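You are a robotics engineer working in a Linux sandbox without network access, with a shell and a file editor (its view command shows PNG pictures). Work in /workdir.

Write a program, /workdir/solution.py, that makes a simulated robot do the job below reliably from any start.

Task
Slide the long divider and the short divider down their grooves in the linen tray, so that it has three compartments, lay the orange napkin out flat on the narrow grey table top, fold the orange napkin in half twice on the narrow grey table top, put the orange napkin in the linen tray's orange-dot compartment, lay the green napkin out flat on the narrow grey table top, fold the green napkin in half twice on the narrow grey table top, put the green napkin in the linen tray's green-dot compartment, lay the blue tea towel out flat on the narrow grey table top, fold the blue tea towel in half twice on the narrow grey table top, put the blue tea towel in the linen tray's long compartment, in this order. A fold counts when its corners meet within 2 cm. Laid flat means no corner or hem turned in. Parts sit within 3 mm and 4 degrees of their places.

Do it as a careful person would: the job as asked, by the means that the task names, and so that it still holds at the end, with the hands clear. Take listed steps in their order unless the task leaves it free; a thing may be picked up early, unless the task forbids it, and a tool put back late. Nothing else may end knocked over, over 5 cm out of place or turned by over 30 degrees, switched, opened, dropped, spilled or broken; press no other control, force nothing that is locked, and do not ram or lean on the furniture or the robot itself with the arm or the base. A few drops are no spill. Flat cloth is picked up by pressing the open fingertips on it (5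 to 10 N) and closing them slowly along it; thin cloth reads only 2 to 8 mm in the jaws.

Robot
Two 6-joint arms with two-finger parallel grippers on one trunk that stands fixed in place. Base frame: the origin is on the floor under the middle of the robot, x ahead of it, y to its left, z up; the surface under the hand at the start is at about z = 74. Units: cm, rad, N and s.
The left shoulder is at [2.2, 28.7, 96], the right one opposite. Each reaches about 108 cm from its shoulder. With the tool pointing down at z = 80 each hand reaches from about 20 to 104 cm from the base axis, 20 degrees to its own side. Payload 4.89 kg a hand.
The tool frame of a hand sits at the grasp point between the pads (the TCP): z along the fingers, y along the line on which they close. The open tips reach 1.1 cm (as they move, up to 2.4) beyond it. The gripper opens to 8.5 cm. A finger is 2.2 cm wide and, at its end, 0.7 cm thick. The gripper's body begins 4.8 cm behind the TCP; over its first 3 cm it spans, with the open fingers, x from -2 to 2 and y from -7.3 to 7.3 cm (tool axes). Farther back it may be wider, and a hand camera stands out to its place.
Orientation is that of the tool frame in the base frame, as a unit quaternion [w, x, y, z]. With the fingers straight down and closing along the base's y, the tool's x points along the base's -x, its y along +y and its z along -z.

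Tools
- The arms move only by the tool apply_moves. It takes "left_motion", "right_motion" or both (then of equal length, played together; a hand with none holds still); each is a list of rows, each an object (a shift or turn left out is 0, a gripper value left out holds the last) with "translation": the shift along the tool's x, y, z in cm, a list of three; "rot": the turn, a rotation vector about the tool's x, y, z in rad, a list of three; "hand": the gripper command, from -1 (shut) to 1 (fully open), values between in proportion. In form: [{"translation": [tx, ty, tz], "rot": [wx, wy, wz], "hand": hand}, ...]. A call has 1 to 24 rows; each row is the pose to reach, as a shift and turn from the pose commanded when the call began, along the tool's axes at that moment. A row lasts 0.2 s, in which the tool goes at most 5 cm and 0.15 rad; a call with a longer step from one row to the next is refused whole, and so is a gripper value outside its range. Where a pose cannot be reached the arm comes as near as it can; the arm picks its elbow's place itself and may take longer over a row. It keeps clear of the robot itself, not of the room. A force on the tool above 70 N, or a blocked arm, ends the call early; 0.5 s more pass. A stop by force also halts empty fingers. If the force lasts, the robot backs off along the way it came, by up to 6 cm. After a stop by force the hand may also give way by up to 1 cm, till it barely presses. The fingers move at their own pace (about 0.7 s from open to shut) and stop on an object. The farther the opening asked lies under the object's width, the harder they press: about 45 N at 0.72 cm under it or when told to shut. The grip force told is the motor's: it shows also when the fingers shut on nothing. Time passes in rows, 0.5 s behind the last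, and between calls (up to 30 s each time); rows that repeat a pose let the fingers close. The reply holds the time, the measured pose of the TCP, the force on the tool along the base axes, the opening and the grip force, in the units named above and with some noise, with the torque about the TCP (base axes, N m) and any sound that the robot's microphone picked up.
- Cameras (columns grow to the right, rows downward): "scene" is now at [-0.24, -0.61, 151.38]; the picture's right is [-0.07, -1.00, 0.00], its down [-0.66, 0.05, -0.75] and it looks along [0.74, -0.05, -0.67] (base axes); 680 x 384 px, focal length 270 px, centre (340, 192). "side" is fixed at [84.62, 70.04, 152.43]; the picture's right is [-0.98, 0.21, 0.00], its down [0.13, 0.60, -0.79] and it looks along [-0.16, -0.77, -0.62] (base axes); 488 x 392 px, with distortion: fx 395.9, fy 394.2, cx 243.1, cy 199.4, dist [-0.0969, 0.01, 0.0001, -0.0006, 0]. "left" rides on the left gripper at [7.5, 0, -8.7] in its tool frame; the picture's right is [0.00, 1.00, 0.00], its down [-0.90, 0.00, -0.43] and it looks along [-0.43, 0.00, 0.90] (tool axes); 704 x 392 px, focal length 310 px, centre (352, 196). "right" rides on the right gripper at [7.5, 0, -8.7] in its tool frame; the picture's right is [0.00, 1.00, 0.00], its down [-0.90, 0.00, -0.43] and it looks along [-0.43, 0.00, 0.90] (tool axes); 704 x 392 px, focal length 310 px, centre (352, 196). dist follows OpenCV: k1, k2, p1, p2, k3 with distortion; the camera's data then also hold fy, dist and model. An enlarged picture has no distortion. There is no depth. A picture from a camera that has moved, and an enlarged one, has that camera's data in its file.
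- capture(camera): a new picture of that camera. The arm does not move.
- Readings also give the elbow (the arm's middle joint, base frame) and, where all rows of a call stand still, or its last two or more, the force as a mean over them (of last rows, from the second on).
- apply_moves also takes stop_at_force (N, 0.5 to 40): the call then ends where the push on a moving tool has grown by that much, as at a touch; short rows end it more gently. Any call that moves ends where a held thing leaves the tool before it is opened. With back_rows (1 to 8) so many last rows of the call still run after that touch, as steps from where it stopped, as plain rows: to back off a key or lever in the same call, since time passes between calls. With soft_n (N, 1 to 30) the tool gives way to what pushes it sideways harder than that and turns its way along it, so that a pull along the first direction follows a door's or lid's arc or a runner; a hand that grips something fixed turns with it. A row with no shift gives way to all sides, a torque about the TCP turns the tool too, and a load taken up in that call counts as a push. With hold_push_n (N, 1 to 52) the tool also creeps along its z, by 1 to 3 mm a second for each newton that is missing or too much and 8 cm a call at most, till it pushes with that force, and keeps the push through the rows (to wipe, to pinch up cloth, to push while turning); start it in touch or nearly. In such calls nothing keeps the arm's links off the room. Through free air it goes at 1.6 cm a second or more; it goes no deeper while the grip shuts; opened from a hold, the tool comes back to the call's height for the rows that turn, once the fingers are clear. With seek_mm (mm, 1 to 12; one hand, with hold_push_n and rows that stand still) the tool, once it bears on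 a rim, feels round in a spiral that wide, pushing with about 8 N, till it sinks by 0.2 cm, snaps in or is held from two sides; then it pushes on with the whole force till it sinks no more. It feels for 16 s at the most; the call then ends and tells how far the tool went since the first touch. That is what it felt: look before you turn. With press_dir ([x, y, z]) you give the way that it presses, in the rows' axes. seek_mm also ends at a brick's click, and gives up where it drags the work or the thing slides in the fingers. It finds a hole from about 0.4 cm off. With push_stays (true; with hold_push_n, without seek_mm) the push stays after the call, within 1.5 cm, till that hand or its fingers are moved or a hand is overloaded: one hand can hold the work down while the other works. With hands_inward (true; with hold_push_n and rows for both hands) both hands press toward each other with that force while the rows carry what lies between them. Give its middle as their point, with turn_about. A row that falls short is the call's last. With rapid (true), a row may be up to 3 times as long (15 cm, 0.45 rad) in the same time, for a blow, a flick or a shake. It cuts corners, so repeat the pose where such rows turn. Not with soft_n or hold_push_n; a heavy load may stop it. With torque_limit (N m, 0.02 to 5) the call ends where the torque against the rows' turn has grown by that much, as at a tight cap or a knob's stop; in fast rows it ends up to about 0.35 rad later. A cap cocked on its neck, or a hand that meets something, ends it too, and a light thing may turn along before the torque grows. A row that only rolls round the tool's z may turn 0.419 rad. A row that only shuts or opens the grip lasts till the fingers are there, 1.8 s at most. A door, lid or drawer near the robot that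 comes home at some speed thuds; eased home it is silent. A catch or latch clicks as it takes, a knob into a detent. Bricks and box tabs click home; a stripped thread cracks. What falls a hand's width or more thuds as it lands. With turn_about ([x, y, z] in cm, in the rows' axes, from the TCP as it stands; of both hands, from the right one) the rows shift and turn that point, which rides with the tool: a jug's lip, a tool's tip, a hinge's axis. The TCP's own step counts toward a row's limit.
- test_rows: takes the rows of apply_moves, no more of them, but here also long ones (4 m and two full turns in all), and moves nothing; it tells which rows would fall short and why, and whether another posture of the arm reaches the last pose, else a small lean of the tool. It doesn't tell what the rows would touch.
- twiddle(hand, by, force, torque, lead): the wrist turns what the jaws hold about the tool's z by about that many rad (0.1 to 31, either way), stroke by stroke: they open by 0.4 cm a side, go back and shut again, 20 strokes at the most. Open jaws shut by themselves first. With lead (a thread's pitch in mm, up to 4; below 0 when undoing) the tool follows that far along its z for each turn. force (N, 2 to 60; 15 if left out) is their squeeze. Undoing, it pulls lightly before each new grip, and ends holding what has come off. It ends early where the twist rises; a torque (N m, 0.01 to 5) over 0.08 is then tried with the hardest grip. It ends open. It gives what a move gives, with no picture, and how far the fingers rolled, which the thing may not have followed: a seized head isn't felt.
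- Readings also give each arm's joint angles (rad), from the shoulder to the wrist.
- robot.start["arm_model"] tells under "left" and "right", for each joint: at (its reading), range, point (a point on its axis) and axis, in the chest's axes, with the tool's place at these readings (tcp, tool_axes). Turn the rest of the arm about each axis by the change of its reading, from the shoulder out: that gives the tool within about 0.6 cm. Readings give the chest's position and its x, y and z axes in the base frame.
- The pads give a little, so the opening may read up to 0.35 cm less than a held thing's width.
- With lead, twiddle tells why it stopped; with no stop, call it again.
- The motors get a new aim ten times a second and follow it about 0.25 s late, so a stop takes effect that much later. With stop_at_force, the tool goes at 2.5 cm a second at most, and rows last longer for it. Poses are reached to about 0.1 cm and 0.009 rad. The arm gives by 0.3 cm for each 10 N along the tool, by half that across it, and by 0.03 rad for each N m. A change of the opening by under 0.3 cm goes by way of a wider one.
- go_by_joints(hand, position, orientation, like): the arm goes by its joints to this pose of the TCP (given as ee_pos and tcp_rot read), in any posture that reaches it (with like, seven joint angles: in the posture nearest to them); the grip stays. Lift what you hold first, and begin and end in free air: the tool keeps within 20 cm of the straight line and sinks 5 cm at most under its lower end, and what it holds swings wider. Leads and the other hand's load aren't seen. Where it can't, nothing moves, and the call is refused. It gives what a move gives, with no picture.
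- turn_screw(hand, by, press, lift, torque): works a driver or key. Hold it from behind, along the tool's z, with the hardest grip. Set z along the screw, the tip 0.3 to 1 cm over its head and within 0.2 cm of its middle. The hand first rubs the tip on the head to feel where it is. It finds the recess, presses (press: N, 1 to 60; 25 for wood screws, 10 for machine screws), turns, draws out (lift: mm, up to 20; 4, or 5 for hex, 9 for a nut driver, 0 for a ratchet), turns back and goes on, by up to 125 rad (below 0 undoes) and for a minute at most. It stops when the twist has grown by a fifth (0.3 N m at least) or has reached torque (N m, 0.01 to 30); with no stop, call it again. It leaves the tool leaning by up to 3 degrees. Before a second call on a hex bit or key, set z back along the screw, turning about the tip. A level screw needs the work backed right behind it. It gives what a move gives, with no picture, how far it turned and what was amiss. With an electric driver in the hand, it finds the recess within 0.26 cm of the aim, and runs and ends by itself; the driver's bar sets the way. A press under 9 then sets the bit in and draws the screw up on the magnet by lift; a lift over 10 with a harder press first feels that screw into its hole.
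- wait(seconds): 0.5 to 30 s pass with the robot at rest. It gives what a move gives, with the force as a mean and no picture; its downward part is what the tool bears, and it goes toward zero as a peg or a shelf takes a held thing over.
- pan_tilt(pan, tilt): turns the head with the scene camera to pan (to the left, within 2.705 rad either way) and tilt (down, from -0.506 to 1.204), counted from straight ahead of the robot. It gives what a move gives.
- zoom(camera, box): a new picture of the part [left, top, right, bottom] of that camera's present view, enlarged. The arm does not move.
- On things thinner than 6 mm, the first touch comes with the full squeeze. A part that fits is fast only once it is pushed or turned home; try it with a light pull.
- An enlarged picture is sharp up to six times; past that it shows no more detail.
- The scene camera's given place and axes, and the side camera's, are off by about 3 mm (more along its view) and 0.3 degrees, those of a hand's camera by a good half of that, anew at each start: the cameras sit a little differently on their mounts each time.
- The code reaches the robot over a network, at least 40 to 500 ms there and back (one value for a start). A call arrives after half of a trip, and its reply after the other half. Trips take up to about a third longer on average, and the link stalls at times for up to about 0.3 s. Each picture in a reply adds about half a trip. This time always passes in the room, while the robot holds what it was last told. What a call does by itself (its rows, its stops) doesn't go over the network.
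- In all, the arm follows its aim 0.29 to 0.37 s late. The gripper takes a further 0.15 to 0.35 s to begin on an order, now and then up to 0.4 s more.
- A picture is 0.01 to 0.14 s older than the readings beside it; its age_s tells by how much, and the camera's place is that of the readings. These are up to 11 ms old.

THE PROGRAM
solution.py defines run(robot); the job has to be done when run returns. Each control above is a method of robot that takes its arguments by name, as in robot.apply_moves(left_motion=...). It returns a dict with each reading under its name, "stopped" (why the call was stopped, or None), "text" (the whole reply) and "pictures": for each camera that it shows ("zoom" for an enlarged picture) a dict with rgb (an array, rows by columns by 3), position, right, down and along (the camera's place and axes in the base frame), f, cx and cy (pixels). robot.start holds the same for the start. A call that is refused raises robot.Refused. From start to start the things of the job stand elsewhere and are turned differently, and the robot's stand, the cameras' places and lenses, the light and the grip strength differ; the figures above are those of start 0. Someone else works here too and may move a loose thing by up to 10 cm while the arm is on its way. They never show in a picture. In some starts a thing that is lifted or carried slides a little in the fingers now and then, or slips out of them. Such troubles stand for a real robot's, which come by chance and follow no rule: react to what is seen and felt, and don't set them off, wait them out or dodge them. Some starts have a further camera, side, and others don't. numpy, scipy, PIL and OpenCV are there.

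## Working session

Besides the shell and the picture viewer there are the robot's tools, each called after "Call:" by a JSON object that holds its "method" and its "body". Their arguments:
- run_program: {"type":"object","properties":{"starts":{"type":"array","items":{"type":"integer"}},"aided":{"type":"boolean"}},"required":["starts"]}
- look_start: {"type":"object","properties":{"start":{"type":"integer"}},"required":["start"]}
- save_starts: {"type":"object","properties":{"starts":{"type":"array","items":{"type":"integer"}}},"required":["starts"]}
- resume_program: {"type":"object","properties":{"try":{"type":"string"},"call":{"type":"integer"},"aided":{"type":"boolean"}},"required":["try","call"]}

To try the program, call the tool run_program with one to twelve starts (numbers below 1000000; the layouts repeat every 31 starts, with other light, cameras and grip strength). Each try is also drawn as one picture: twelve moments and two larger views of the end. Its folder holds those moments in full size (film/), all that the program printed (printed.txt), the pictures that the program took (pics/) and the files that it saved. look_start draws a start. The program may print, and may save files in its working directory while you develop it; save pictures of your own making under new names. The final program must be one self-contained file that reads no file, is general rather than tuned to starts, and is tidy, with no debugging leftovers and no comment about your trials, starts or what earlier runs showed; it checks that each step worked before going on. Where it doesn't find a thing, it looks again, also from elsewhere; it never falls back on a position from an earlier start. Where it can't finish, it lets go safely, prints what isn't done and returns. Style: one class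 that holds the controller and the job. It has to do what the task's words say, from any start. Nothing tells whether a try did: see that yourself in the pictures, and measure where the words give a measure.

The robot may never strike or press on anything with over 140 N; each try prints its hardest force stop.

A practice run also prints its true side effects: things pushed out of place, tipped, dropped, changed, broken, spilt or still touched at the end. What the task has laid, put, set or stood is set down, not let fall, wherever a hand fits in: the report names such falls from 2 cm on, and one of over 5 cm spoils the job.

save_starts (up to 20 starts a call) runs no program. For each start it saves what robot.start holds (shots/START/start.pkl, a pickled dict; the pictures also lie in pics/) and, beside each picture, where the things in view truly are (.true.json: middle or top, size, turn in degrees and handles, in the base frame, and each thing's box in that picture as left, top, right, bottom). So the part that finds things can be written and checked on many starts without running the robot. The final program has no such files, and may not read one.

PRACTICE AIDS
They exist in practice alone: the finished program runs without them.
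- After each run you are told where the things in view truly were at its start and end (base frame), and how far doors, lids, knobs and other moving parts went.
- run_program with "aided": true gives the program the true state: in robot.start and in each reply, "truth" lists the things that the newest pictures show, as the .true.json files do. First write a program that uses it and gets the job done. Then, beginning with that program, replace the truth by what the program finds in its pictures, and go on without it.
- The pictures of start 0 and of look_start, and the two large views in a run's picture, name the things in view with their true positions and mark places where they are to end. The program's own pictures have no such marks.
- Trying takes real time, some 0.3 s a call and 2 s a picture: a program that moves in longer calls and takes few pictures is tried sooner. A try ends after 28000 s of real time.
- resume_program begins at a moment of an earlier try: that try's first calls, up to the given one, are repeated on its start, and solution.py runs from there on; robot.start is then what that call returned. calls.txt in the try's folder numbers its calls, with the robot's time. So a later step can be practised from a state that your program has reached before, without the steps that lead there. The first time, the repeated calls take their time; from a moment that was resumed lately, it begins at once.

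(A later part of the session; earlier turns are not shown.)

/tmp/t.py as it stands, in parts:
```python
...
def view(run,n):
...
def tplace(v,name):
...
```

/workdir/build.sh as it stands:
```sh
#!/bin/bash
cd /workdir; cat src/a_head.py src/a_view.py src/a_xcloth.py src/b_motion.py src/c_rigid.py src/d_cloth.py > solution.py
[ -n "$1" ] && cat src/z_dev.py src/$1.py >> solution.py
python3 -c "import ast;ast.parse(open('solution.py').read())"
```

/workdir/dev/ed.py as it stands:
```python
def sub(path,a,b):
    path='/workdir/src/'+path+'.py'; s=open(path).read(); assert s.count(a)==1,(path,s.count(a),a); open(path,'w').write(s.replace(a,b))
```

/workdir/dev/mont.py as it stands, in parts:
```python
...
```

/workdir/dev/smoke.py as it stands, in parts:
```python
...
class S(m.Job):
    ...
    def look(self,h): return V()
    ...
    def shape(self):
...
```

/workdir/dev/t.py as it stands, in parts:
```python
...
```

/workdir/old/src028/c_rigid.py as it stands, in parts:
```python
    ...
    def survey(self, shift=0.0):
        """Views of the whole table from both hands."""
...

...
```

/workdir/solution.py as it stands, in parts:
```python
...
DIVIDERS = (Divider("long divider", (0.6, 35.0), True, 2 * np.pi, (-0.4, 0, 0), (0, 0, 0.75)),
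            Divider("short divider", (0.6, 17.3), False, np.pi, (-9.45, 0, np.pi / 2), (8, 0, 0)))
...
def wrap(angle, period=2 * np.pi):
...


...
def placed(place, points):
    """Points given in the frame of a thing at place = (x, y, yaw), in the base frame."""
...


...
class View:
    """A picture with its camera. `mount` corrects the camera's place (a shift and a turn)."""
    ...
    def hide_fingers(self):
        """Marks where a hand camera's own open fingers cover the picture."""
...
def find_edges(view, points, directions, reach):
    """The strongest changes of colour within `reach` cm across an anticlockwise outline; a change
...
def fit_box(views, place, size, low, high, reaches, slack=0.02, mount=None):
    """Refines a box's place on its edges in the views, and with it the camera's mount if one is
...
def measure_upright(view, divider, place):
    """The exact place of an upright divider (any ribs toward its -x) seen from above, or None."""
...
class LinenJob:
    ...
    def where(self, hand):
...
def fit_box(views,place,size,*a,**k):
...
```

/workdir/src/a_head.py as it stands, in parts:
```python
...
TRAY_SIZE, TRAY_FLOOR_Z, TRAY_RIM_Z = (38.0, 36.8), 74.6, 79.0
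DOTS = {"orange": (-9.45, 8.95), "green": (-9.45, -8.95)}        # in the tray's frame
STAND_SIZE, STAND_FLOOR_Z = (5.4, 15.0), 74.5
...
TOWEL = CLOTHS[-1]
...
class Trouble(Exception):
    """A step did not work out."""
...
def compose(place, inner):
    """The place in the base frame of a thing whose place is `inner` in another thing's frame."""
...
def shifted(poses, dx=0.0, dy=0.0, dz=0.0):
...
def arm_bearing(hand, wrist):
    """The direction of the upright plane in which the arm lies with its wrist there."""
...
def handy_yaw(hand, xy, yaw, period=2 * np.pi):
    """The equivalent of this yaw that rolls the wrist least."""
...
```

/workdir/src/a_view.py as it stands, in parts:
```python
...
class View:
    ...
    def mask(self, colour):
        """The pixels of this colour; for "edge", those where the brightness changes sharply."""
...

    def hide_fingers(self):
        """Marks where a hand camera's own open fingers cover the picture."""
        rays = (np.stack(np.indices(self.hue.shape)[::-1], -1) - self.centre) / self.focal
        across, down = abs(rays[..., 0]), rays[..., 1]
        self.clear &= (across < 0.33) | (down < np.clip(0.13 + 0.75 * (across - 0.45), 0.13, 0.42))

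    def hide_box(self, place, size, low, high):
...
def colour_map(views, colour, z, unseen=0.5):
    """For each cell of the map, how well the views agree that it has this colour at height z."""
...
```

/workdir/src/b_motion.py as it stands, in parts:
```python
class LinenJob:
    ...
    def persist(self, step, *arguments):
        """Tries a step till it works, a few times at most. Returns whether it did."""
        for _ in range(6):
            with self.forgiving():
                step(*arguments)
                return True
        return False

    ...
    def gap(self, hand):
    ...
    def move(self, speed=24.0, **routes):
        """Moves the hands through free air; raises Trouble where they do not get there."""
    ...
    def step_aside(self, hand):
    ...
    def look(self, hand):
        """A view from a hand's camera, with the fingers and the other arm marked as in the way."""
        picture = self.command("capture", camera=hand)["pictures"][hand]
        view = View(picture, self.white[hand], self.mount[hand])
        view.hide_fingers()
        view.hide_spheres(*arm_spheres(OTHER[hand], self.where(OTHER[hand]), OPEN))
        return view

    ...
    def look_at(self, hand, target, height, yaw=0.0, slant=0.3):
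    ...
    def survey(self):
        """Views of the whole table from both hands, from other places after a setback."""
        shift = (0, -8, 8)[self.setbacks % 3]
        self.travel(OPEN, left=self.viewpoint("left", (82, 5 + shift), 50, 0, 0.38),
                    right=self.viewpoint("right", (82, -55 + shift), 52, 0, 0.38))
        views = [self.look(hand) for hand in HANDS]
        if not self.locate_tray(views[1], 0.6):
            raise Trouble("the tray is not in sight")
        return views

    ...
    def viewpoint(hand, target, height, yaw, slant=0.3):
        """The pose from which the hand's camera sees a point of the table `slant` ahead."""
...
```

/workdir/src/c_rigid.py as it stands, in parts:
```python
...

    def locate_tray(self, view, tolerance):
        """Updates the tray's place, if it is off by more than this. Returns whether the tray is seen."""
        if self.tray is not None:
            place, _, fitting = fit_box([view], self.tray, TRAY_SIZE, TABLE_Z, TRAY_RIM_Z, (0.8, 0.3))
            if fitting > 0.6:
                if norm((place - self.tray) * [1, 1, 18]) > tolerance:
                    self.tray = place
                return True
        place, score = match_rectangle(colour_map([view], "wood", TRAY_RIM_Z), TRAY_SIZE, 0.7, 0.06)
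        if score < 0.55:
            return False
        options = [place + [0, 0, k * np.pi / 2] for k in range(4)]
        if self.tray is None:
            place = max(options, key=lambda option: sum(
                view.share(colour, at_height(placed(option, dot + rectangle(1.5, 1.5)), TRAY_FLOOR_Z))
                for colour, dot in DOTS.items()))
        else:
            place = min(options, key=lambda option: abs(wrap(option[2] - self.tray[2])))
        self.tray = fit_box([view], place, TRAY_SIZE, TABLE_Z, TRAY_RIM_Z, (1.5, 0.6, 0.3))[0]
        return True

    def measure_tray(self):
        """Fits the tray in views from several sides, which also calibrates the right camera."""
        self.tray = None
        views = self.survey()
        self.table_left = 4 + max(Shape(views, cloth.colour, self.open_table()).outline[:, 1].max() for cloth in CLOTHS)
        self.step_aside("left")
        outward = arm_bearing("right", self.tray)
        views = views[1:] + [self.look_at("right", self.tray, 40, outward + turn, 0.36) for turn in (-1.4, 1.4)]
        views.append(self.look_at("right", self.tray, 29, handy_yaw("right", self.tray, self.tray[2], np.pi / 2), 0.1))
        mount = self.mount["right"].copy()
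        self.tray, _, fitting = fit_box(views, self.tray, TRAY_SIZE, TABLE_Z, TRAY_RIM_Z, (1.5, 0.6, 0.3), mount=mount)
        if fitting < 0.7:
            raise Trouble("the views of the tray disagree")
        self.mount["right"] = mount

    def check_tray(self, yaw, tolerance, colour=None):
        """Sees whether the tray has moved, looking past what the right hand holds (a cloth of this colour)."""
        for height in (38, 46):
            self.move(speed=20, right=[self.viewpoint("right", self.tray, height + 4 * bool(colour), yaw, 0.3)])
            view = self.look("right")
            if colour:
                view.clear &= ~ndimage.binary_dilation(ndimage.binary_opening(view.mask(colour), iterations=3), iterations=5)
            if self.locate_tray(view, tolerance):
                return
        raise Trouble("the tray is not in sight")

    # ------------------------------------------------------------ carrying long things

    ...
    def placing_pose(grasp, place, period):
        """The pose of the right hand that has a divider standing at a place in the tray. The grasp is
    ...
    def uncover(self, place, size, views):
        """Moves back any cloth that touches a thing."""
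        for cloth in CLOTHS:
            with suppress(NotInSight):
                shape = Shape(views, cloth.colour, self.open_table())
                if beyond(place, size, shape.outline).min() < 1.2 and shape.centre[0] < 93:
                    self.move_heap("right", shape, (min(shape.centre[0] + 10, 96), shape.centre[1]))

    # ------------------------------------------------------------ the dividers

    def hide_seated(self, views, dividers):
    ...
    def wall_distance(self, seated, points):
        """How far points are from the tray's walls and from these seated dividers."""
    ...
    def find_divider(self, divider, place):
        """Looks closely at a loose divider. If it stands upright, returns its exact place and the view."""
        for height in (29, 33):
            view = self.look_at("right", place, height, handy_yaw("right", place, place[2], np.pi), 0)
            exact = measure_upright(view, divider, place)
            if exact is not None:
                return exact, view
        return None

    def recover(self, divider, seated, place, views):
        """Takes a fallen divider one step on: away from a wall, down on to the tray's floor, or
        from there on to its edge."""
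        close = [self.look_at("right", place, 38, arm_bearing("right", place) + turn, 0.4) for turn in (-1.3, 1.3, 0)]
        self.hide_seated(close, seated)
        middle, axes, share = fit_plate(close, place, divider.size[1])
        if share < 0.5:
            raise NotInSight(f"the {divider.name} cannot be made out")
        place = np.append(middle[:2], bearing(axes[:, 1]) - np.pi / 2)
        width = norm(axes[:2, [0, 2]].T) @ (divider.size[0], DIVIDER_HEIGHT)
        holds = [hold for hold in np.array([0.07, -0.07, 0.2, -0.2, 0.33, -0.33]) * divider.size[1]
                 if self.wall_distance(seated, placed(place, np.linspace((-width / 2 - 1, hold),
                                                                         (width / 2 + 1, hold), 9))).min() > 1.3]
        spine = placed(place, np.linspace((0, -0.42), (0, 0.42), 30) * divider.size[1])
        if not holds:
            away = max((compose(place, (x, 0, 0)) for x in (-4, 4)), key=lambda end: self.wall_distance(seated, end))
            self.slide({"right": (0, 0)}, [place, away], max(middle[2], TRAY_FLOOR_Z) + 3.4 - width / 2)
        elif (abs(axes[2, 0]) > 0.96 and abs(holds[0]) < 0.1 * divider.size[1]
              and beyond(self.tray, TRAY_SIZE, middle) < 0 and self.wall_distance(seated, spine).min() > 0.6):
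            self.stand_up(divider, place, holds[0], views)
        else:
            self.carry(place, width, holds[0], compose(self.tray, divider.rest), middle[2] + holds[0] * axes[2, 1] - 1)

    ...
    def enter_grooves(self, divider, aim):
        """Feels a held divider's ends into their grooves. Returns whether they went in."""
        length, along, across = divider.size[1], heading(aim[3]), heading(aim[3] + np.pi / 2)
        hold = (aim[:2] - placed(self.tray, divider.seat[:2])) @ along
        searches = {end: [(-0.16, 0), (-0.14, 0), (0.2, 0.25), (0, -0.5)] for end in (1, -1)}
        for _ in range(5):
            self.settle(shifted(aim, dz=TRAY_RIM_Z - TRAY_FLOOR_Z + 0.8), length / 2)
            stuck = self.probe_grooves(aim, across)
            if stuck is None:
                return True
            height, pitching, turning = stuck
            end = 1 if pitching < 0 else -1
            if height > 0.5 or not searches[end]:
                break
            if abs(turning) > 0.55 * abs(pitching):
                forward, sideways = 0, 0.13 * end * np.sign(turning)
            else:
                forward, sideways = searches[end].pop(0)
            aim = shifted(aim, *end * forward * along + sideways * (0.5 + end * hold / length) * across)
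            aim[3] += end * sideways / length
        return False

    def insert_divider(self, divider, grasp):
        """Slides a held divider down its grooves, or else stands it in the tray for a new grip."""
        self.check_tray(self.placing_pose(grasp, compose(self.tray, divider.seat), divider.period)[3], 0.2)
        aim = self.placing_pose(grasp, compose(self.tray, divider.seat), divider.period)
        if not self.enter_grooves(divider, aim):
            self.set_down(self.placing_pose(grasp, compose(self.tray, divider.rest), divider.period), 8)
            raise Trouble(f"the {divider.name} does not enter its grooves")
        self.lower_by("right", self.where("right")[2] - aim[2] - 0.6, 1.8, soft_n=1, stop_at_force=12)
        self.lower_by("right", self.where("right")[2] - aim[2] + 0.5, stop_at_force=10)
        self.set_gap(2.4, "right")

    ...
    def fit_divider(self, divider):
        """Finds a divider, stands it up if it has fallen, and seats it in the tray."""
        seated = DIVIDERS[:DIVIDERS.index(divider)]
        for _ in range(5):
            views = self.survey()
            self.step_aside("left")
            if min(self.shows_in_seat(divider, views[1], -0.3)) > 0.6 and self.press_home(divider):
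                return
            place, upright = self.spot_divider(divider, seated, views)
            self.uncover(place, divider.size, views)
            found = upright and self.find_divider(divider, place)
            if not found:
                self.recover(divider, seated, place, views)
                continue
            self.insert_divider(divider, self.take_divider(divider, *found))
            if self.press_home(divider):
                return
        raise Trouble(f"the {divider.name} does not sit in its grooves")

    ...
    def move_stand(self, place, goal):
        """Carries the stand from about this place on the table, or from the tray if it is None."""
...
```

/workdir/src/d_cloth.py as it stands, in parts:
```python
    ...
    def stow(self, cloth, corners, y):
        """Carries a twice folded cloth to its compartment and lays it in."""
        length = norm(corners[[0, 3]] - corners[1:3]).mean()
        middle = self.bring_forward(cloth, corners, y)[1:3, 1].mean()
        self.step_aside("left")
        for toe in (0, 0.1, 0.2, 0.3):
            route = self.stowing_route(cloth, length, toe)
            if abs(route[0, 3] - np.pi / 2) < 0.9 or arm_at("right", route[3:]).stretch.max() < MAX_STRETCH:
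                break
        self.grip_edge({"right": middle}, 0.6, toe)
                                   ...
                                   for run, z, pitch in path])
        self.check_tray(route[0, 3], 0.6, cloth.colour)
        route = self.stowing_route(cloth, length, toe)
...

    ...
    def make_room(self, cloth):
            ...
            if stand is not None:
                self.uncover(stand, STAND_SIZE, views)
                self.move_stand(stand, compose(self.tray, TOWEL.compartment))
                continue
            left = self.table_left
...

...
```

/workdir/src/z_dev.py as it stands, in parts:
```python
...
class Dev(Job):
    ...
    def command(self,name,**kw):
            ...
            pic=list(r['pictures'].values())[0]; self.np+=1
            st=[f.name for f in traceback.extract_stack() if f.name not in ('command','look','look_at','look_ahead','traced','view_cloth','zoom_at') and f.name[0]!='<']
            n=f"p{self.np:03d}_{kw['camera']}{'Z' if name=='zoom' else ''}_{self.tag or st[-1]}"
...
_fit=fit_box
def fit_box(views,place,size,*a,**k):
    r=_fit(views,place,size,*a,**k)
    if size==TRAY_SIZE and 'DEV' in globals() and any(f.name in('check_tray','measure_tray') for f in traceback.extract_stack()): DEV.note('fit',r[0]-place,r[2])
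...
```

```bash
cd /workdir; head -9 runs/030_start40/log.txt | cut -c1-200; grep -h -A12 '"long divider"' shots/9/pics/*scene*.true.json | tr -d ' \n' | cut -c1-300; echo; FLIP=1 python3 dev/mont.py /tmp/m.png 2 1 runs/030_start42/p014*.png runs/030_start42/p017*.png runs/030_start38/p020*.png runs/030_start38/p013*.png; grep -h "^[0-9]* [0-9]* c[0-9]* p[0-9]* fit " runs/030_start*/log.txt | awk '{print $6,$7}' | tr '\n' ';'
```

```text
2 4 c3 p2 fit [0.22,0.08,0.01] 0.98
19 15 c10 p5 fit [0.14,-0.03,-0.0] 0.98
19 15 c10 p5 > fit_divider long
27 22 c14 p7 < spot_divider ([61.75,-32.5,3.1] True)
31 26 c16 p8 < find_divider ([61.51,-33.21,6.23] v)
38 30 c19 p8 grip r [61.52,-30.87,76.19,1.52,-0.0,0.0] F [0.0,0.0,0.0] gap 0.61 gf 36
44 35 c23 p9 fit [-0.03,0.03,-0.0] 0.82
60 49 c38 p9 < probe_grooves None
71 58 c43 p9 height -0.02 True
{"time_s":0.0,"things":[{"name":"linentray","centre":[82.6,-56.0,76.5],"size":[38.0,36.8,5.0],"yaw":-90.0,"tilt":0,"foot_top_z":[74.0,79.0],"box":[409,144,539,214]},{"name":"longdivider","centre":[61.2,-33.3,76.4],"size":[1.2,35.0,4.8],"yaw":-3.0,"tilt":0,"foot_top_z":[74.0,78.8],"box":[376,213,477,

[0.11,0.28,0.03] 1.0;[-0.1,-0.01,0.0] 0.98;[-0.03,-0.01,-0.0] 0.8;[-0.0,0.04,-0.0] 0.81;[0.0,0.0,-0.0] 0.87;[-0.0,0.02,0.0] 0.86;[0.01,0.03,-0.0] 0.87;[0.23,0.08,-0.01] 1.0;[0.01,-0.18,-0.0] 0.99;[-0.01,-0.05,-0.0] 0.83;[-0.03,0.03,0.0] 0.8;[0.0,-0.01,-0.0] 0.89;[0.0,0.01,-0.0] 0.87;[-0.01,0.0,-0.0] 0.87;[0.12,0.05,0.01] 1.0;[-0.18,-0.08,-0.0] 0.98;[-0.01,-0.02,-0.0] 0.81;[-0.03,0.01,-0.0] 0.79;[-0.04,-0.01,-0.0] 0.87;[-0.02,-0.08,-0.0] 0.84;[-0.01,-0.02,-0.0] 0.85;[0.11,-0.08,-0.02] 0.99;[-0.45,-0.02,-0.0] 0.98;[-0.03,-0.01,-0.0] 0.83;[-0.03,-0.02,0.0] 0.8;[-0.05,-0.06,-0.0] 0.89;[-0.05,-0.04,-0.0] 0.88;[-0.05,-0.03,-0.0] 0.87;[0.25,0.17,0.02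] 1.0;[-0.02,0.22,0.0] 0.98;[-0.04,0.02,-0.0] 0.82;[0.11,0.12,-0.02] 0.99;[0.16,-0.28,-0.0] 0.98;[-0.04,-0.0,-0.0] 0.79;[0.02,0.12,-0.0] 0.73;[-0.01,-0.01,0.0] 0.86;[-0.01,-0.01,-0.0] 0.82;[0.0,-0.01,0.0] 0.86;[0.2,0.14,0.03] 0.99;[0.36,-0.28,0.0] 0.98;[0.02,-0.01,0.0] 0.8;[0.01,0.02,0.0] 0.78;[-0.03,-0.11,-0.0] 0.88;[0.02,-0.01,-0.0] 0.86;[0.03,-0.01,-0.0] 0.87;[0.19,0.26,0.02] 1.0;[-0.0,-0.09,-0.0] 0.99;[0.03,-0.02,-0.0] 0.8;[0.14,0.17,-0.0] 1.0;[0.15,0.26,-0.0] 0.98;[0.02,-0.01,-0.0] 0.81;[0.0,0.01,-0.0] 0.81;[-0.01,-0.15,0.0] 0.79;[-0.01,-0.04,-0.0] 0.85;[-0.0,-0.09,-0.0] 0.84;[0.22,0.08,0.01] 0.98;[0.14,-0.03,-0.0] 0.98;[-0.03,0.03,-0.0] 0.82;[0.11,0.21,-0.01] 0.93;[0.0,0.12,-0.0] 0.94;[-0.06,0.0,-0.0] 0.81;[-0.01,0.07,0.0] 0.8;[-0.01,-0.04,-0.0] 0.88;[-0.07,0.04,-0.0] 0.88;[-0.06,-0.08,0.0] 0.84;[0.11,0.06,-0.03] 0.97;[0.07,-0.32,-0.0] 0.97;[-0.0,0.11,0.0] 0.71;[-1.03,0.1,-0.0] 0.67;
```

View /tmp/m.png

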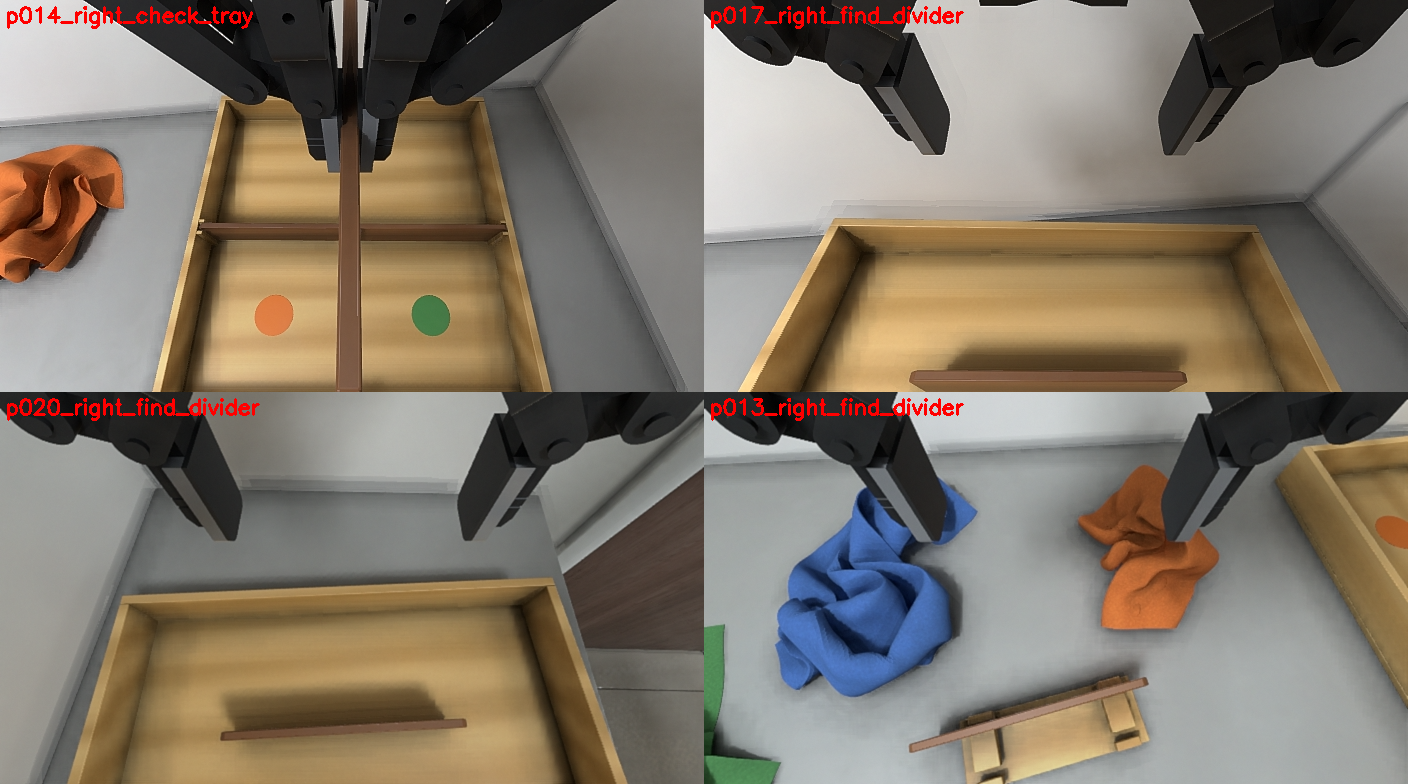

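```bash
cd /workdir; cat > /tmp/e2.py <<'EOF'
import sys; sys.path.insert(0,'dev')
from ed import sub
sub('a_view','''        self.chroma = np.maximum([red - green, (red + green) / 2 - blue], 0)
''','''        self.tints = {"wood": np.maximum([red - green, (red + green) / 2 - blue], 0),
                      "brown": np.maximum([red - green - 0.6 * abs(green - blue)], 0)}
''')
sub('a_view','''def find_edges(view, points, directions, reach):
    """The strongest changes of colour within `reach` cm across an anticlockwise outline; a change
    from a woody colour to a paler one counts most. Returns which points have one, its pixels,
    and the outline's normals in the picture."""''','''def find_edges(view, colour, points, directions, reach):
    """The strongest changes of a colour within `reach` cm across an anticlockwise outline; where it
    fades counts most. Returns which points have one, its pixels, and the outline's normals there."""''')
sub('a_view','for channel in view.chroma], -1)','for channel in view.tints[colour]], -1)')
sub('a_view','np.where(changes @ [1, 0.5] < 0, 1, 0.3)','np.where(changes[..., 0] + changes[..., -1] / 2 < 0, 1, 0.3)')
sub('a_view','def fit_box(views, place, size,','def fit_box(views, colour, place, size,')
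sub('a_view','find_edges(view, placed(values, points),','find_edges(view, colour, placed(values, points),')
sub('a_view','find_edges(view, points, directions, 1.3)','find_edges(view, "brown", points, directions, 1.3)')
sub('a_view','fit_box([view], place, divider.size','fit_box([view], "brown", place, divider.size')
EOF
cp -r src old/src030; cp solution.py old/sol030.py; python3 /tmp/e2.py; sed -i 's/fit_box(\[view\], \(self.tray\|place\), TRAY_SIZE/fit_box([view], "wood", \1, TRAY_SIZE/; s/fit_box(views, self.tray/fit_box(views, "wood", self.tray/' src/c_rigid.py; ./build.sh
cat > /tmp/t1.py <<'EOF'
import sys; sys.path.insert(0,'/workdir/dev')
from t import *
sp=importlib.util.spec_from_file_location('old','/workdir/old/sol030.py'); o=importlib.util.module_from_spec(sp); sp.loader.exec_module(o)
rng=np.random.default_rng(0)
for d in sorted(glob.glob('/workdir/runs/030_*')):
    fs=sorted(glob.glob(d+'/p*find_divider.png'))[:5]
    for i,f in enumerate(fs):
        n=int(os.path.basename(f)[1:4]); v=view(os.path.basename(d),n); P=v.P
        ov=o.View(P,np.array(P['white'],np.float32),np.array(P['mount'])); ov.hide_fingers()
        D=m.DIVIDERS[min(i,1)]; t=tplace(v,D.name); g=t+rng.normal(0,1,3)*[0.4,0.4,0.02]
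        out=[]
        for M,V in ((o,ov),(m,v)):
            r=M.measure_upright(V,D,g)
            out.append(None if r is None else np.append(m.placed([0,0,-t[2]],r[:2]-t[:2]),m.wrap(r[2]-t[2],D.period)).round(2))
        print(d[-2:],n,D.name[:4],out[0],out[1])
EOF
python3 /tmp/t1.py
```

```text
31 8 long [ 0.35  0.06 -0.  ] [ 0.35  0.07 -0.  ]
31 13 shor [ 0.04 -0.01 -0.  ] [ 0.04 -0.01 -0.  ]
32 8 long [ 0.29  0.01 -0.01] [ 0.29 -0.   -0.01]
32 13 shor [ 0.05 -0.01 -0.01] [ 0.05 -0.02 -0.01]
33 8 long [ 0.28  0.04 -0.01] [ 0.28  0.03 -0.01]
33 13 shor [ 0.01 -0.06 -0.01] [ 0.01 -0.05 -0.01]
34 8 long [ 0.2  -0.02  0.  ] [ 0.21 -0.03  0.  ]
34 13 shor [-0.03 -0.02  0.  ] [-0.03 -0.03  0.  ]
35 8 long [0.33 0.02 0.01] [0.31 0.01 0.01]
35 13 shor [-0.03  0.    0.  ] [-0.02  0.    0.  ]
35 21 shor None [-0.03  0.11 -0.01]
35 22 shor None [-0.04  0.13 -0.01]
35 28 shor [-0.08  0.   -0.01] [-0.06  0.01 -0.01]
36 8 long [ 0.3   0.14 -0.  ] [ 0.3   0.13 -0.  ]
36 13 shor [-0.   0.1 -0. ] [-0.01  0.11 -0.  ]
37 8 long [ 0.28 -0.03 -0.  ] [ 0.28 -0.07 -0.  ]
37 13 shor [ 0.   -0.06 -0.  ] [ 0.02 -0.05 -0.  ]
38 8 long [ 0.33 -0.    0.01] [ 0.31 -0.01  0.01]
38 13 shor [-0.09 -0.08 -0.  ] [-0.06 -0.09  0.  ]
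38 14 shor [-0.08 -0.04 -0.  ] [-0.03 -0.05  0.  ]
38 20 shor None [0.07 0.04 0.  ]
38 21 shor None [0.08 0.05 0.  ]
39 8 long [ 0.23  0.04 -0.  ] [ 0.22  0.05 -0.  ]
39 13 shor [ 0.02  0.04 -0.01] [ 0.02  0.04 -0.01]
40 8 long [ 0.3   0.11 -0.  ] [ 0.3   0.12 -0.  ]
40 13 shor [ 0.01  0.04 -0.  ] [ 0.01  0.03 -0.  ]
40 16 shor None None
40 17 shor [-0.06 -0.12 -0.01] [-0.05 -0.12 -0.01]
41 8 long [ 0.27 -0.01  0.01] [ 0.27 -0.05  0.01]
41 13 shor [ 0.    0.01 -0.  ] [-0.  0. -0.]
42 8 long [ 0.26  0.05 -0.01] [ 0.24  0.05 -0.01]
42 13 shor [-0.09  0.06 -0.  ] [-0.1   0.05 -0.  ]
42 17 shor None None
42 18 shor None None
42 24 shor None None
```

```bash
cd /workdir; cat > /tmp/e3.py <<'EOF'
import sys; sys.path.insert(0,'dev')
from ed import sub
sub('a_view','''    def hide_fingers(self):
        """Marks where a hand camera's own open fingers cover the picture."""
        rays = (np.stack(np.indices(self.hue.shape)[::-1], -1) - self.centre) / self.focal
        across, down = abs(rays[..., 0]), rays[..., 1]
        self.clear &= (across < 0.33) | (down < np.clip(0.13 + 0.75 * (across - 0.45), 0.13, 0.42))
''','''    def hide_fingers(self, shut=False):
        """Marks where a hand camera's own fingers cover the picture."""
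        rays = (np.stack(np.indices(self.hue.shape)[::-1], -1) - self.centre) / self.focal
        across, down = abs(rays[..., 0]), rays[..., 1]
        if shut:
            self.clear &= down < np.clip(across - 0.1, 0.05, 0.28)
        else:
            self.clear &= (across < 0.33) | (down < np.clip(0.13 + 0.75 * (across - 0.45), 0.13, 0.42))
''')
sub('b_motion','view.hide_fingers()','view.hide_fingers(self.gap(hand) < 2)')
sub('b_motion','self.locate_tray(views[1], 0.6)','self.locate_tray(views[1:], 0.6)')
sub('c_rigid','def locate_tray(self, view, tolerance)','def locate_tray(self, views, tolerance)')
sub('c_rigid','fit_box([view], "wood", self.tray','fit_box(views, "wood", self.tray')
sub('c_rigid','colour_map([view], "wood", TRAY_RIM_Z)','colour_map(views, "wood", TRAY_RIM_Z)')
sub('c_rigid','for colour, dot in DOTS.items()))','for view, (colour, dot) in product(views, DOTS.items())))')
sub('c_rigid','fit_box([view], "wood", place,','fit_box(views, "wood", place,')
s=open('src/c_rigid.py').read()
a=s.index('    def check_tray'); b=s.index('    # ------------------------------------------------------------ carrying long')
s=s[:a]+'''    def check_tray(self, near, tolerance, colour=None):
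        """Sees whether the tray has moved, looking past what the right hand holds (a cloth of this
        colour): from a pose near it, and in case of doubt from higher up."""
        def look_from(goal):
            self.move(speed=20, right=[goal])
            view = self.look("right")
            if colour:
                held = ndimage.binary_opening(view.mask(colour), iterations=3)
                view.clear &= ~ndimage.binary_dilation(held, iterations=5)
            return view

        known, outward = self.tray, arm_bearing("right", self.tray)
        if self.locate_tray([look_from(near)], tolerance) and self.tray is known:
            return
        self.tray = known
        views = [look_from(self.viewpoint("right", known, 43, outward + turn, 0.42)) for turn in (-0.9, 0.9)]
        if not self.locate_tray(views, tolerance):
            raise Trouble("the tray is not in sight")

'''+s[b:]
open('src/c_rigid.py','w').write(s)
sub('c_rigid','''        self.check_tray(self.placing_pose(grasp, compose(self.tray, divider.seat), divider.period)[3], 0.2)
        aim =''','''        self.check_tray(shifted(self.placing_pose(grasp, compose(self.tray, divider.seat), divider.period), dz=13), 0.2)
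        aim =''')
sub('d_cloth','self.check_tray(route[0, 3], 0.6, cloth.colour)','self.check_tray(route[0], 0.6, cloth.colour)')
sub('c_rigid','''        for height in (29, 33):
            view = self.look_at("right", place, height, handy_yaw("right", place, place[2], np.pi), 0)
''','''        for turn, slant in ((0, 0), (np.pi / 2, 0.3)):
            view = self.look_at("right", place, 29, handy_yaw("right", place, place[2] + turn, np.pi), slant)
''')
sub('c_rigid','''        """Moves back any cloth that touches a thing."""''','''        """Moves back a cloth that touches a thing. Returns whether there was one."""''')
sub('c_rigid','''96), shape.centre[1]))
''','''96), shape.centre[1]))
                    return True
        return False
''')
sub('c_rigid','''            self.uncover(place, divider.size, views)
''','''            if self.uncover(place, divider.size, views):
                continue
''')
sub('c_rigid','''        for _ in range(5):
            views = self.survey()
            self.step_aside("left")''','''        for _ in range(6):
            views = self.survey()
            self.step_aside("left")''')
sub('d_cloth','''                self.uncover(stand, STAND_SIZE, views)
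                self.move_stand(stand, compose(self.tray, TOWEL.compartment))
''','''                if not self.uncover(stand, STAND_SIZE, views):
                    self.move_stand(stand, compose(self.tray, TOWEL.compartment))
''')
sub('c_rigid','''        holds = [hold for hold in np.array([0.07, -0.07, 0.2, -0.2, 0.33, -0.33]) * divider.size[1]
                 if self.wall_distance(seated, placed(place, np.linspace((-width / 2 - 1, hold),
                                                                         (width / 2 + 1, hold), 9))).min() > 1.3]
''','''        jaws = np.linspace((-1, 0), (1, 0), 13) * (width / 2 + 2)
        holds = [hold for hold in np.array([0.07, -0.07, 0.2, -0.2, 0.33, -0.33]) * divider.size[1]
                 if self.wall_distance(seated, placed(place, jaws + (0, hold))).min() > 1.4]
''')
sub('z_dev',"def fit_box(views,place,size,*a,**k):\n    r=_fit(views,place,size,*a,**k)","def fit_box(views,colour,place,size,*a,**k):\n    r=_fit(views,colour,place,size,*a,**k)")
sub('z_dev',"'view_cloth','zoom_at')","'view_cloth','zoom_at','look_from')")
EOF
python3 /tmp/e3.py; ./build.sh full; sed -n '/put_away green/,/STOWED/p' runs/030_start33/log.txt | cut -c1-200 | head -90
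```

```text
472 681 c246 p64 > put_away green
477 685 c249 p66 < stand_on_table None
477 685 c249 p66 < make_room (22.68 -38.72 19.75)
484 690 c253 p68 SEE flatten 0.32 sides [14.7,21.7,15.0,19.2] gaps [2.0,1.4,1.7,1.2] at [74.61,22.44,0.57] nearx [62.9,69.6]
484 690 c253 p68 > spread green -9.48
491 705 c256 p68 pinch (0.01 0.02)
492 712 c257 p68 STOP stopped in row 1 (right hand): the held thing left the tool; the commanded pose is now the
494 716 c258 p68 SETBACK the green napkin is not in both hands (lift_anew spread)
500 725 c263 p70 SEE flatten 0.34 sides [15.3,18.6,15.9,21.0] gaps [1.8,2.0,2.0,1.2] at [74.05,23.18,0.64] nearx [63.3,69.6]
500 725 c263 p70 > spread green -9.48
508 742 c266 p70 pinch (0.18 0.67)
531 791 c277 p73 SEE flatten 0.64 sides [9.0,27.2,27.2,26.0] gaps [0.5,0.5,1.0,1.8] at [82.81,-11.39,-0.65] nearx [81.1,64.8]
531 791 c277 p73 > spread green -9.48
543 807 c280 p73 pinch (0.03 0.27)
546 812 c282 p73 SETBACK the green napkin is not in both hands (lift_anew spread)
552 820 c287 p75 SEE flatten 0.65 sides [9.0,28.7,26.6,25.7] gaps [0.5,0.7,1.1,1.6] at [82.42,-11.22,-0.62] nearx [80.0,64.7]
552 820 c287 p75 > spread green -9.48
564 835 c290 p75 pinch (0.22 0.24)
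582 872 c300 p78 SEE flatten 0.75 sides [25.9,24.2,27.2,20.6] gaps [0.7,0.8,0.8,0.5] at [77.42,-12.75,0.06] nearx [64.7,66.5]
582 872 c300 p78 > relay green -9.48
589 881 c302 p78 slid (0.19 0.16) (74.11 74.09) [70.6,-13.15,0.07] [62.9,-9.48,0.0]
592 886 c305 p80 SEE bring_forward 0.75 sides [26.0,24.0,27.2,20.5] gaps [0.7,1.4,1.0,0.6] at [70.19,-9.63,-0.01] nearx [58.4,58.3]
607 904 c313 p80 grip l [59.53,2.86,74.42,-1.65,1.07,-0.15] F [0.0,-0.0,1.0] gap 0.15 gf 27 r [59.39,-21.82,74.3,1.65,1.07,0.15] F [-0.0,0.0,0.0] gap 0.17 gf 27
623 936 c320 p82 SEE flatten 0.98 sides [27.1,27.9,27.5,27.6] gaps [0.7,0.6,1.1,0.8] at [77.31,-9.14,-0.06] nearx [64.4,62.9]
625 938 c323 p84 SEE neat_corners 0.98 sides [27.1,27.6,27.5,27.8] gaps [0.7,0.6,1.2,1.0] at [77.29,-9.01,-0.05] nearx [64.4,63.0]
625 939 c324 p85 SETBACK the green napkin does not lie neatly (put_away while_neat neat_corners)
628 940 c326 p85 > put_away green
631 944 c329 p87 < stand_on_table None
631 944 c329 p87 < make_room (-9.1 -38.72 19.75)
637 949 c333 p89 SEE flatten 0.97 sides [27.1,27.7,27.5,27.6] gaps [0.6,0.5,1.1,0.8] at [77.25,-9.05,-0.06] nearx [64.4,62.9]
639 952 c336 p91 SEE neat_corners 0.97 sides [27.1,27.6,27.4,27.6] gaps [0.6,0.5,1.2,0.8] at [77.24,-9.06,-0.05] nearx [64.5,62.9]
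639 953 c337 p92 SETBACK the green napkin does not lie neatly (put_away while_neat neat_corners)
642 954 c339 p92 > put_away green
645 957 c342 p94 < stand_on_table None
645 958 c342 p94 < make_room (-9.14 -38.72 19.76)
650 962 c346 p96 SEE flatten 0.98 sides [27.1,27.7,27.5,27.6] gaps [0.6,0.6,1.2,0.8] at [77.29,-9.1,-0.06] nearx [64.4,62.9]
650 962 c346 p96 > spread green -9.48
659 970 c349 p96 pinch (0.16 0.21)
679 1008 c359 p99 SEE flatten 0.98 sides [27.2,27.6,27.5,27.5] gaps [0.9,0.7,1.1,0.5] at [78.67,-10.03,0.06] nearx [63.9,66.1]
681 1010 c362 p101 SEE neat_corners 0.98 sides [27.3,27.6,27.6,27.7] gaps [1.0,0.8,1.2,0.5] at [78.75,-9.98,0.07] nearx [63.9,66.1]
681 1011 c363 p102 SETBACK the green napkin does not lie neatly (put_away while_neat neat_corners)
684 1012 c365 p102 > put_away green
687 1016 c368 p104 < stand_on_table None
687 1016 c368 p104 < make_room (-10.03 -38.72 19.5)
692 1020 c372 p106 SEE flatten 0.98 sides [27.1,27.6,27.6,27.7] gaps [0.8,0.8,1.1,0.5] at [78.77,-10.0,0.06] nearx [63.9,66.1]
694 1023 c375 p108 SEE neat_corners 0.98 sides [27.3,27.6,27.6,27.6] gaps [1.0,0.7,1.1,0.5] at [78.73,-9.98,0.06] nearx [63.9,66.1]
694 1023 c376 p109 > fold green -9.61
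701 1032 c378 p109 slid (0.2 0.13) (74.09 74.12) [69.98,-10.43,0.08] [62.9,-9.61,0.0]
704 1037 c381 p111 SEE bring_forward 0.96 sides [27.1,27.5,27.4,27.7] gaps [1.1,1.2,1.5,0.4] at [72.02,-9.98,-0.02] nearx [58.4,58.0]
714 1050 c385 p111 grip l [59.55,2.74,74.49,-1.64,1.08,-0.14] F [-0.0,-0.0,-0.0] gap 0.16 gf 26 r [59.57,-21.96,74.36,1.65,1.08,0.15] F [1.0,0.0,4.0] gap 0.2 gf 22
717 1059 c387 p112 aim [-0.4,-0.2]
717 1060 c388 p113 aim [-0.4,-0.1]
719 1067 c390 p114 aim [-0.1,0.0]
719 1068 c391 p115 aim [-0.0,0.1]
729 1084 c397 p117 SEE neat_corners 0.5 sides [27.4,14.0,27.9,13.8] gaps [0.6,0.4,0.5,0.7] at [79.13,-10.58,0.03] nearx [71.8,72.7]
729 1085 c398 p118 > fold green 0
743 1116 c401 p118 slid (0.1 0.24) (74.3 74.39) [79.18,-10.51,1.6] [71.71,0.0,0.0]
746 1120 c404 p120 SEE bring_forward 0.48 sides [13.7,27.6,13.6,27.6] gaps [0.4,0.6,0.8,0.7] at [71.94,0.19,0.02] nearx [57.8,58.5]
756 1133 c408 p120 grip l [59.56,5.46,74.38,-1.65,1.07,-0.15] F [0.0,-0.0,1.0] gap 0.2 gf 27 r [59.62,-5.57,74.52,1.65,1.08,0.14] F [-0.0,0.0,-0.0] gap 0.19 gf 21
760 1145 c410 p121 aim [0.1,0.1]
760 1146 c411 p122 aim [-0.3,0.5]
762 1154 c413 p123 aim [-0.2,0.1]
762 1155 c414 p124 aim [-0.1,0.1]
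772 1173 c420 p126 SEE neat_corners 0.25 sides [14.0,14.1,14.0,14.0] gaps [0.5,0.5,0.4,1.0] at [79.5,0.54,0.03] nearx [72.3,72.7]
772 1173 c421 p127 > stow green 0
782 1190 c424 p127 slid (0.22) (74.18) [77.49,0.46,0.03] [62.9,0.0,0.0]
786 1195 c427 p129 SEE bring_forward 0.25 sides [13.9,14.0,13.8,14.3] gaps [0.5,0.3,0.5,0.8] at [64.71,0.1,0.01] nearx [57.6,57.7]
799 1208 c432 p129 grip r [59.5,-0.1,74.63,1.57,1.08,-0.0] F [0.0,0.0,1.0] gap 0.39 gf 20
806 1235 c435 p130 fit [-0.02,-0.08,-0.0] 0.84
821 1275 c441 p131 intray True 0.93 [13.5,13.8,12.9,13.5] [0.6,0.5,1.1,0.7]
821 1277 c443 p133 STOWED True [[-7.4,6.6,74.7],[-6.7,-6.9,76.2],[4.8,-6.6,75.2],[6.1,6.8,74.7]]
```

```bash
cd /workdir; FLIP=1 python3 dev/mont.py /tmp/m.png 2 1 runs/030_start33/p085*.png runs/030_start33/p109*.png runs/030_start33/p127*.png runs/030_start33/p133*.png; grep -h "SEE neat_corners 0.9\|SEE neat_corners 1" runs/030*/log.txt | awk '{print $4,$7,$9,$11}'
```

```text
p42 0.97 [27.1,27.5,27.0,27.2] [0.3,0.4,0.6,0.6]
p93 0.97 [27.0,27.8,27.1,27.5] [1.1,0.4,0.7,0.5]
p149 0.96 [42.8,28.6,43.9,29.7] [0.6,0.4,0.7,0.3]
p36 0.97 [27.3,27.5,27.2,27.8] [0.5,0.4,0.8,0.6]
p77 0.96 [27.0,27.5,27.3,27.5] [0.7,0.9,0.7,0.9]
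p133 0.98 [43.3,30.0,43.9,29.8] [0.5,0.7,0.6,0.6]
p39 0.98 [27.1,27.8,27.1,27.5] [0.7,0.4,0.8,0.5]
p84 0.98 [27.1,27.6,27.5,27.8] [0.7,0.6,1.2,1.0]
p91 0.97 [27.1,27.6,27.4,27.6] [0.6,0.5,1.2,0.8]
p101 0.98 [27.3,27.6,27.6,27.7] [1.0,0.8,1.2,0.5]
p108 0.98 [27.3,27.6,27.6,27.6] [1.0,0.7,1.1,0.5]
p200 0.97 [43.0,30.0,43.5,30.0] [0.6,0.8,0.9,0.6]
p35 0.95 [26.6,27.4,27.4,27.0] [0.4,0.5,0.6,0.6]
p75 0.95 [26.5,27.4,27.0,27.6] [0.7,0.6,0.8,0.9]
p124 0.96 [43.0,29.5,43.5,29.0] [0.4,0.7,0.6,0.5]
p41 0.97 [27.3,27.6,27.4,27.4] [0.5,0.7,0.7,0.4]
p81 0.97 [26.8,27.5,27.6,27.5] [0.7,0.5,0.9,0.6]
p127 0.98 [43.4,30.0,43.9,30.1] [0.4,0.4,0.6,0.4]
p39 0.97 [27.1,27.2,27.1,27.5] [0.6,1.0,0.6,0.6]
p76 0.96 [26.7,27.2,27.0,27.8] [0.8,0.8,0.6,0.6]
p131 0.96 [42.2,30.0,43.5,30.0] [1.0,0.6,0.5,0.3]
p32 0.97 [27.2,27.9,27.2,26.9] [0.4,1.1,0.4,0.8]
p70 0.95 [26.8,27.3,27.0,27.1] [0.4,0.6,0.8,0.6]
p113 0.96 [43.2,29.3,43.3,29.3] [0.3,0.4,0.3,0.3]
p44 0.96 [27.1,27.5,27.3,27.3] [0.6,1.1,0.5,0.3]
p103 0.96 [27.0,27.9,27.6,27.0] [0.6,0.6,0.7,1.0]
p152 0.96 [43.2,29.3,43.1,29.5] [0.3,0.9,0.6,0.4]
```

View /tmp/m.png

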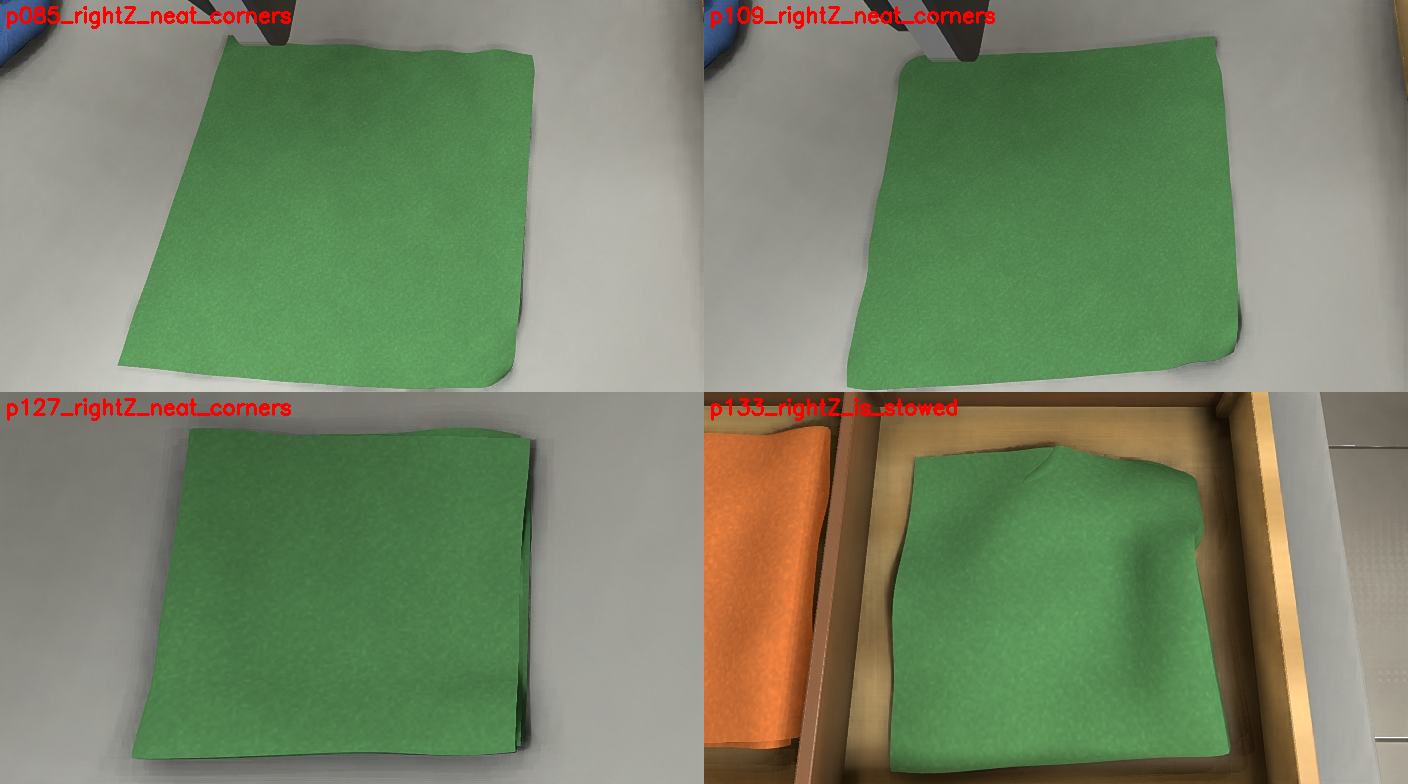

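```bash
cd /workdir; fs=$(for d in runs/030_*; do grep -h -B1 "> fold" $d/log.txt | grep "SEE neat_corners 0.9" | awk -v d=$d '{n=substr($4,2)+1; printf "%s/p%03d_rightZ_neat_corners.png\n",d,n}'; done); echo $fs | wc -w; FLIP=1 CROP=60,0,644,392 python3 dev/mont.py /tmp/m1.png 4 0.8 $(echo $fs | cut -d' ' -f1-12);  FLIP=1 CROP=60,0,644,392 python3 dev/mont.py /tmp/m2.png 4 0.8 $(echo $fs | cut -d' ' -f13-24); FLIP=1 CROP=120,0,584,392 python3 dev/mont.py /tmp/m3.png 6 0.68 runs/030_*/p*Z_is_stowed.png
```

```text
24
```

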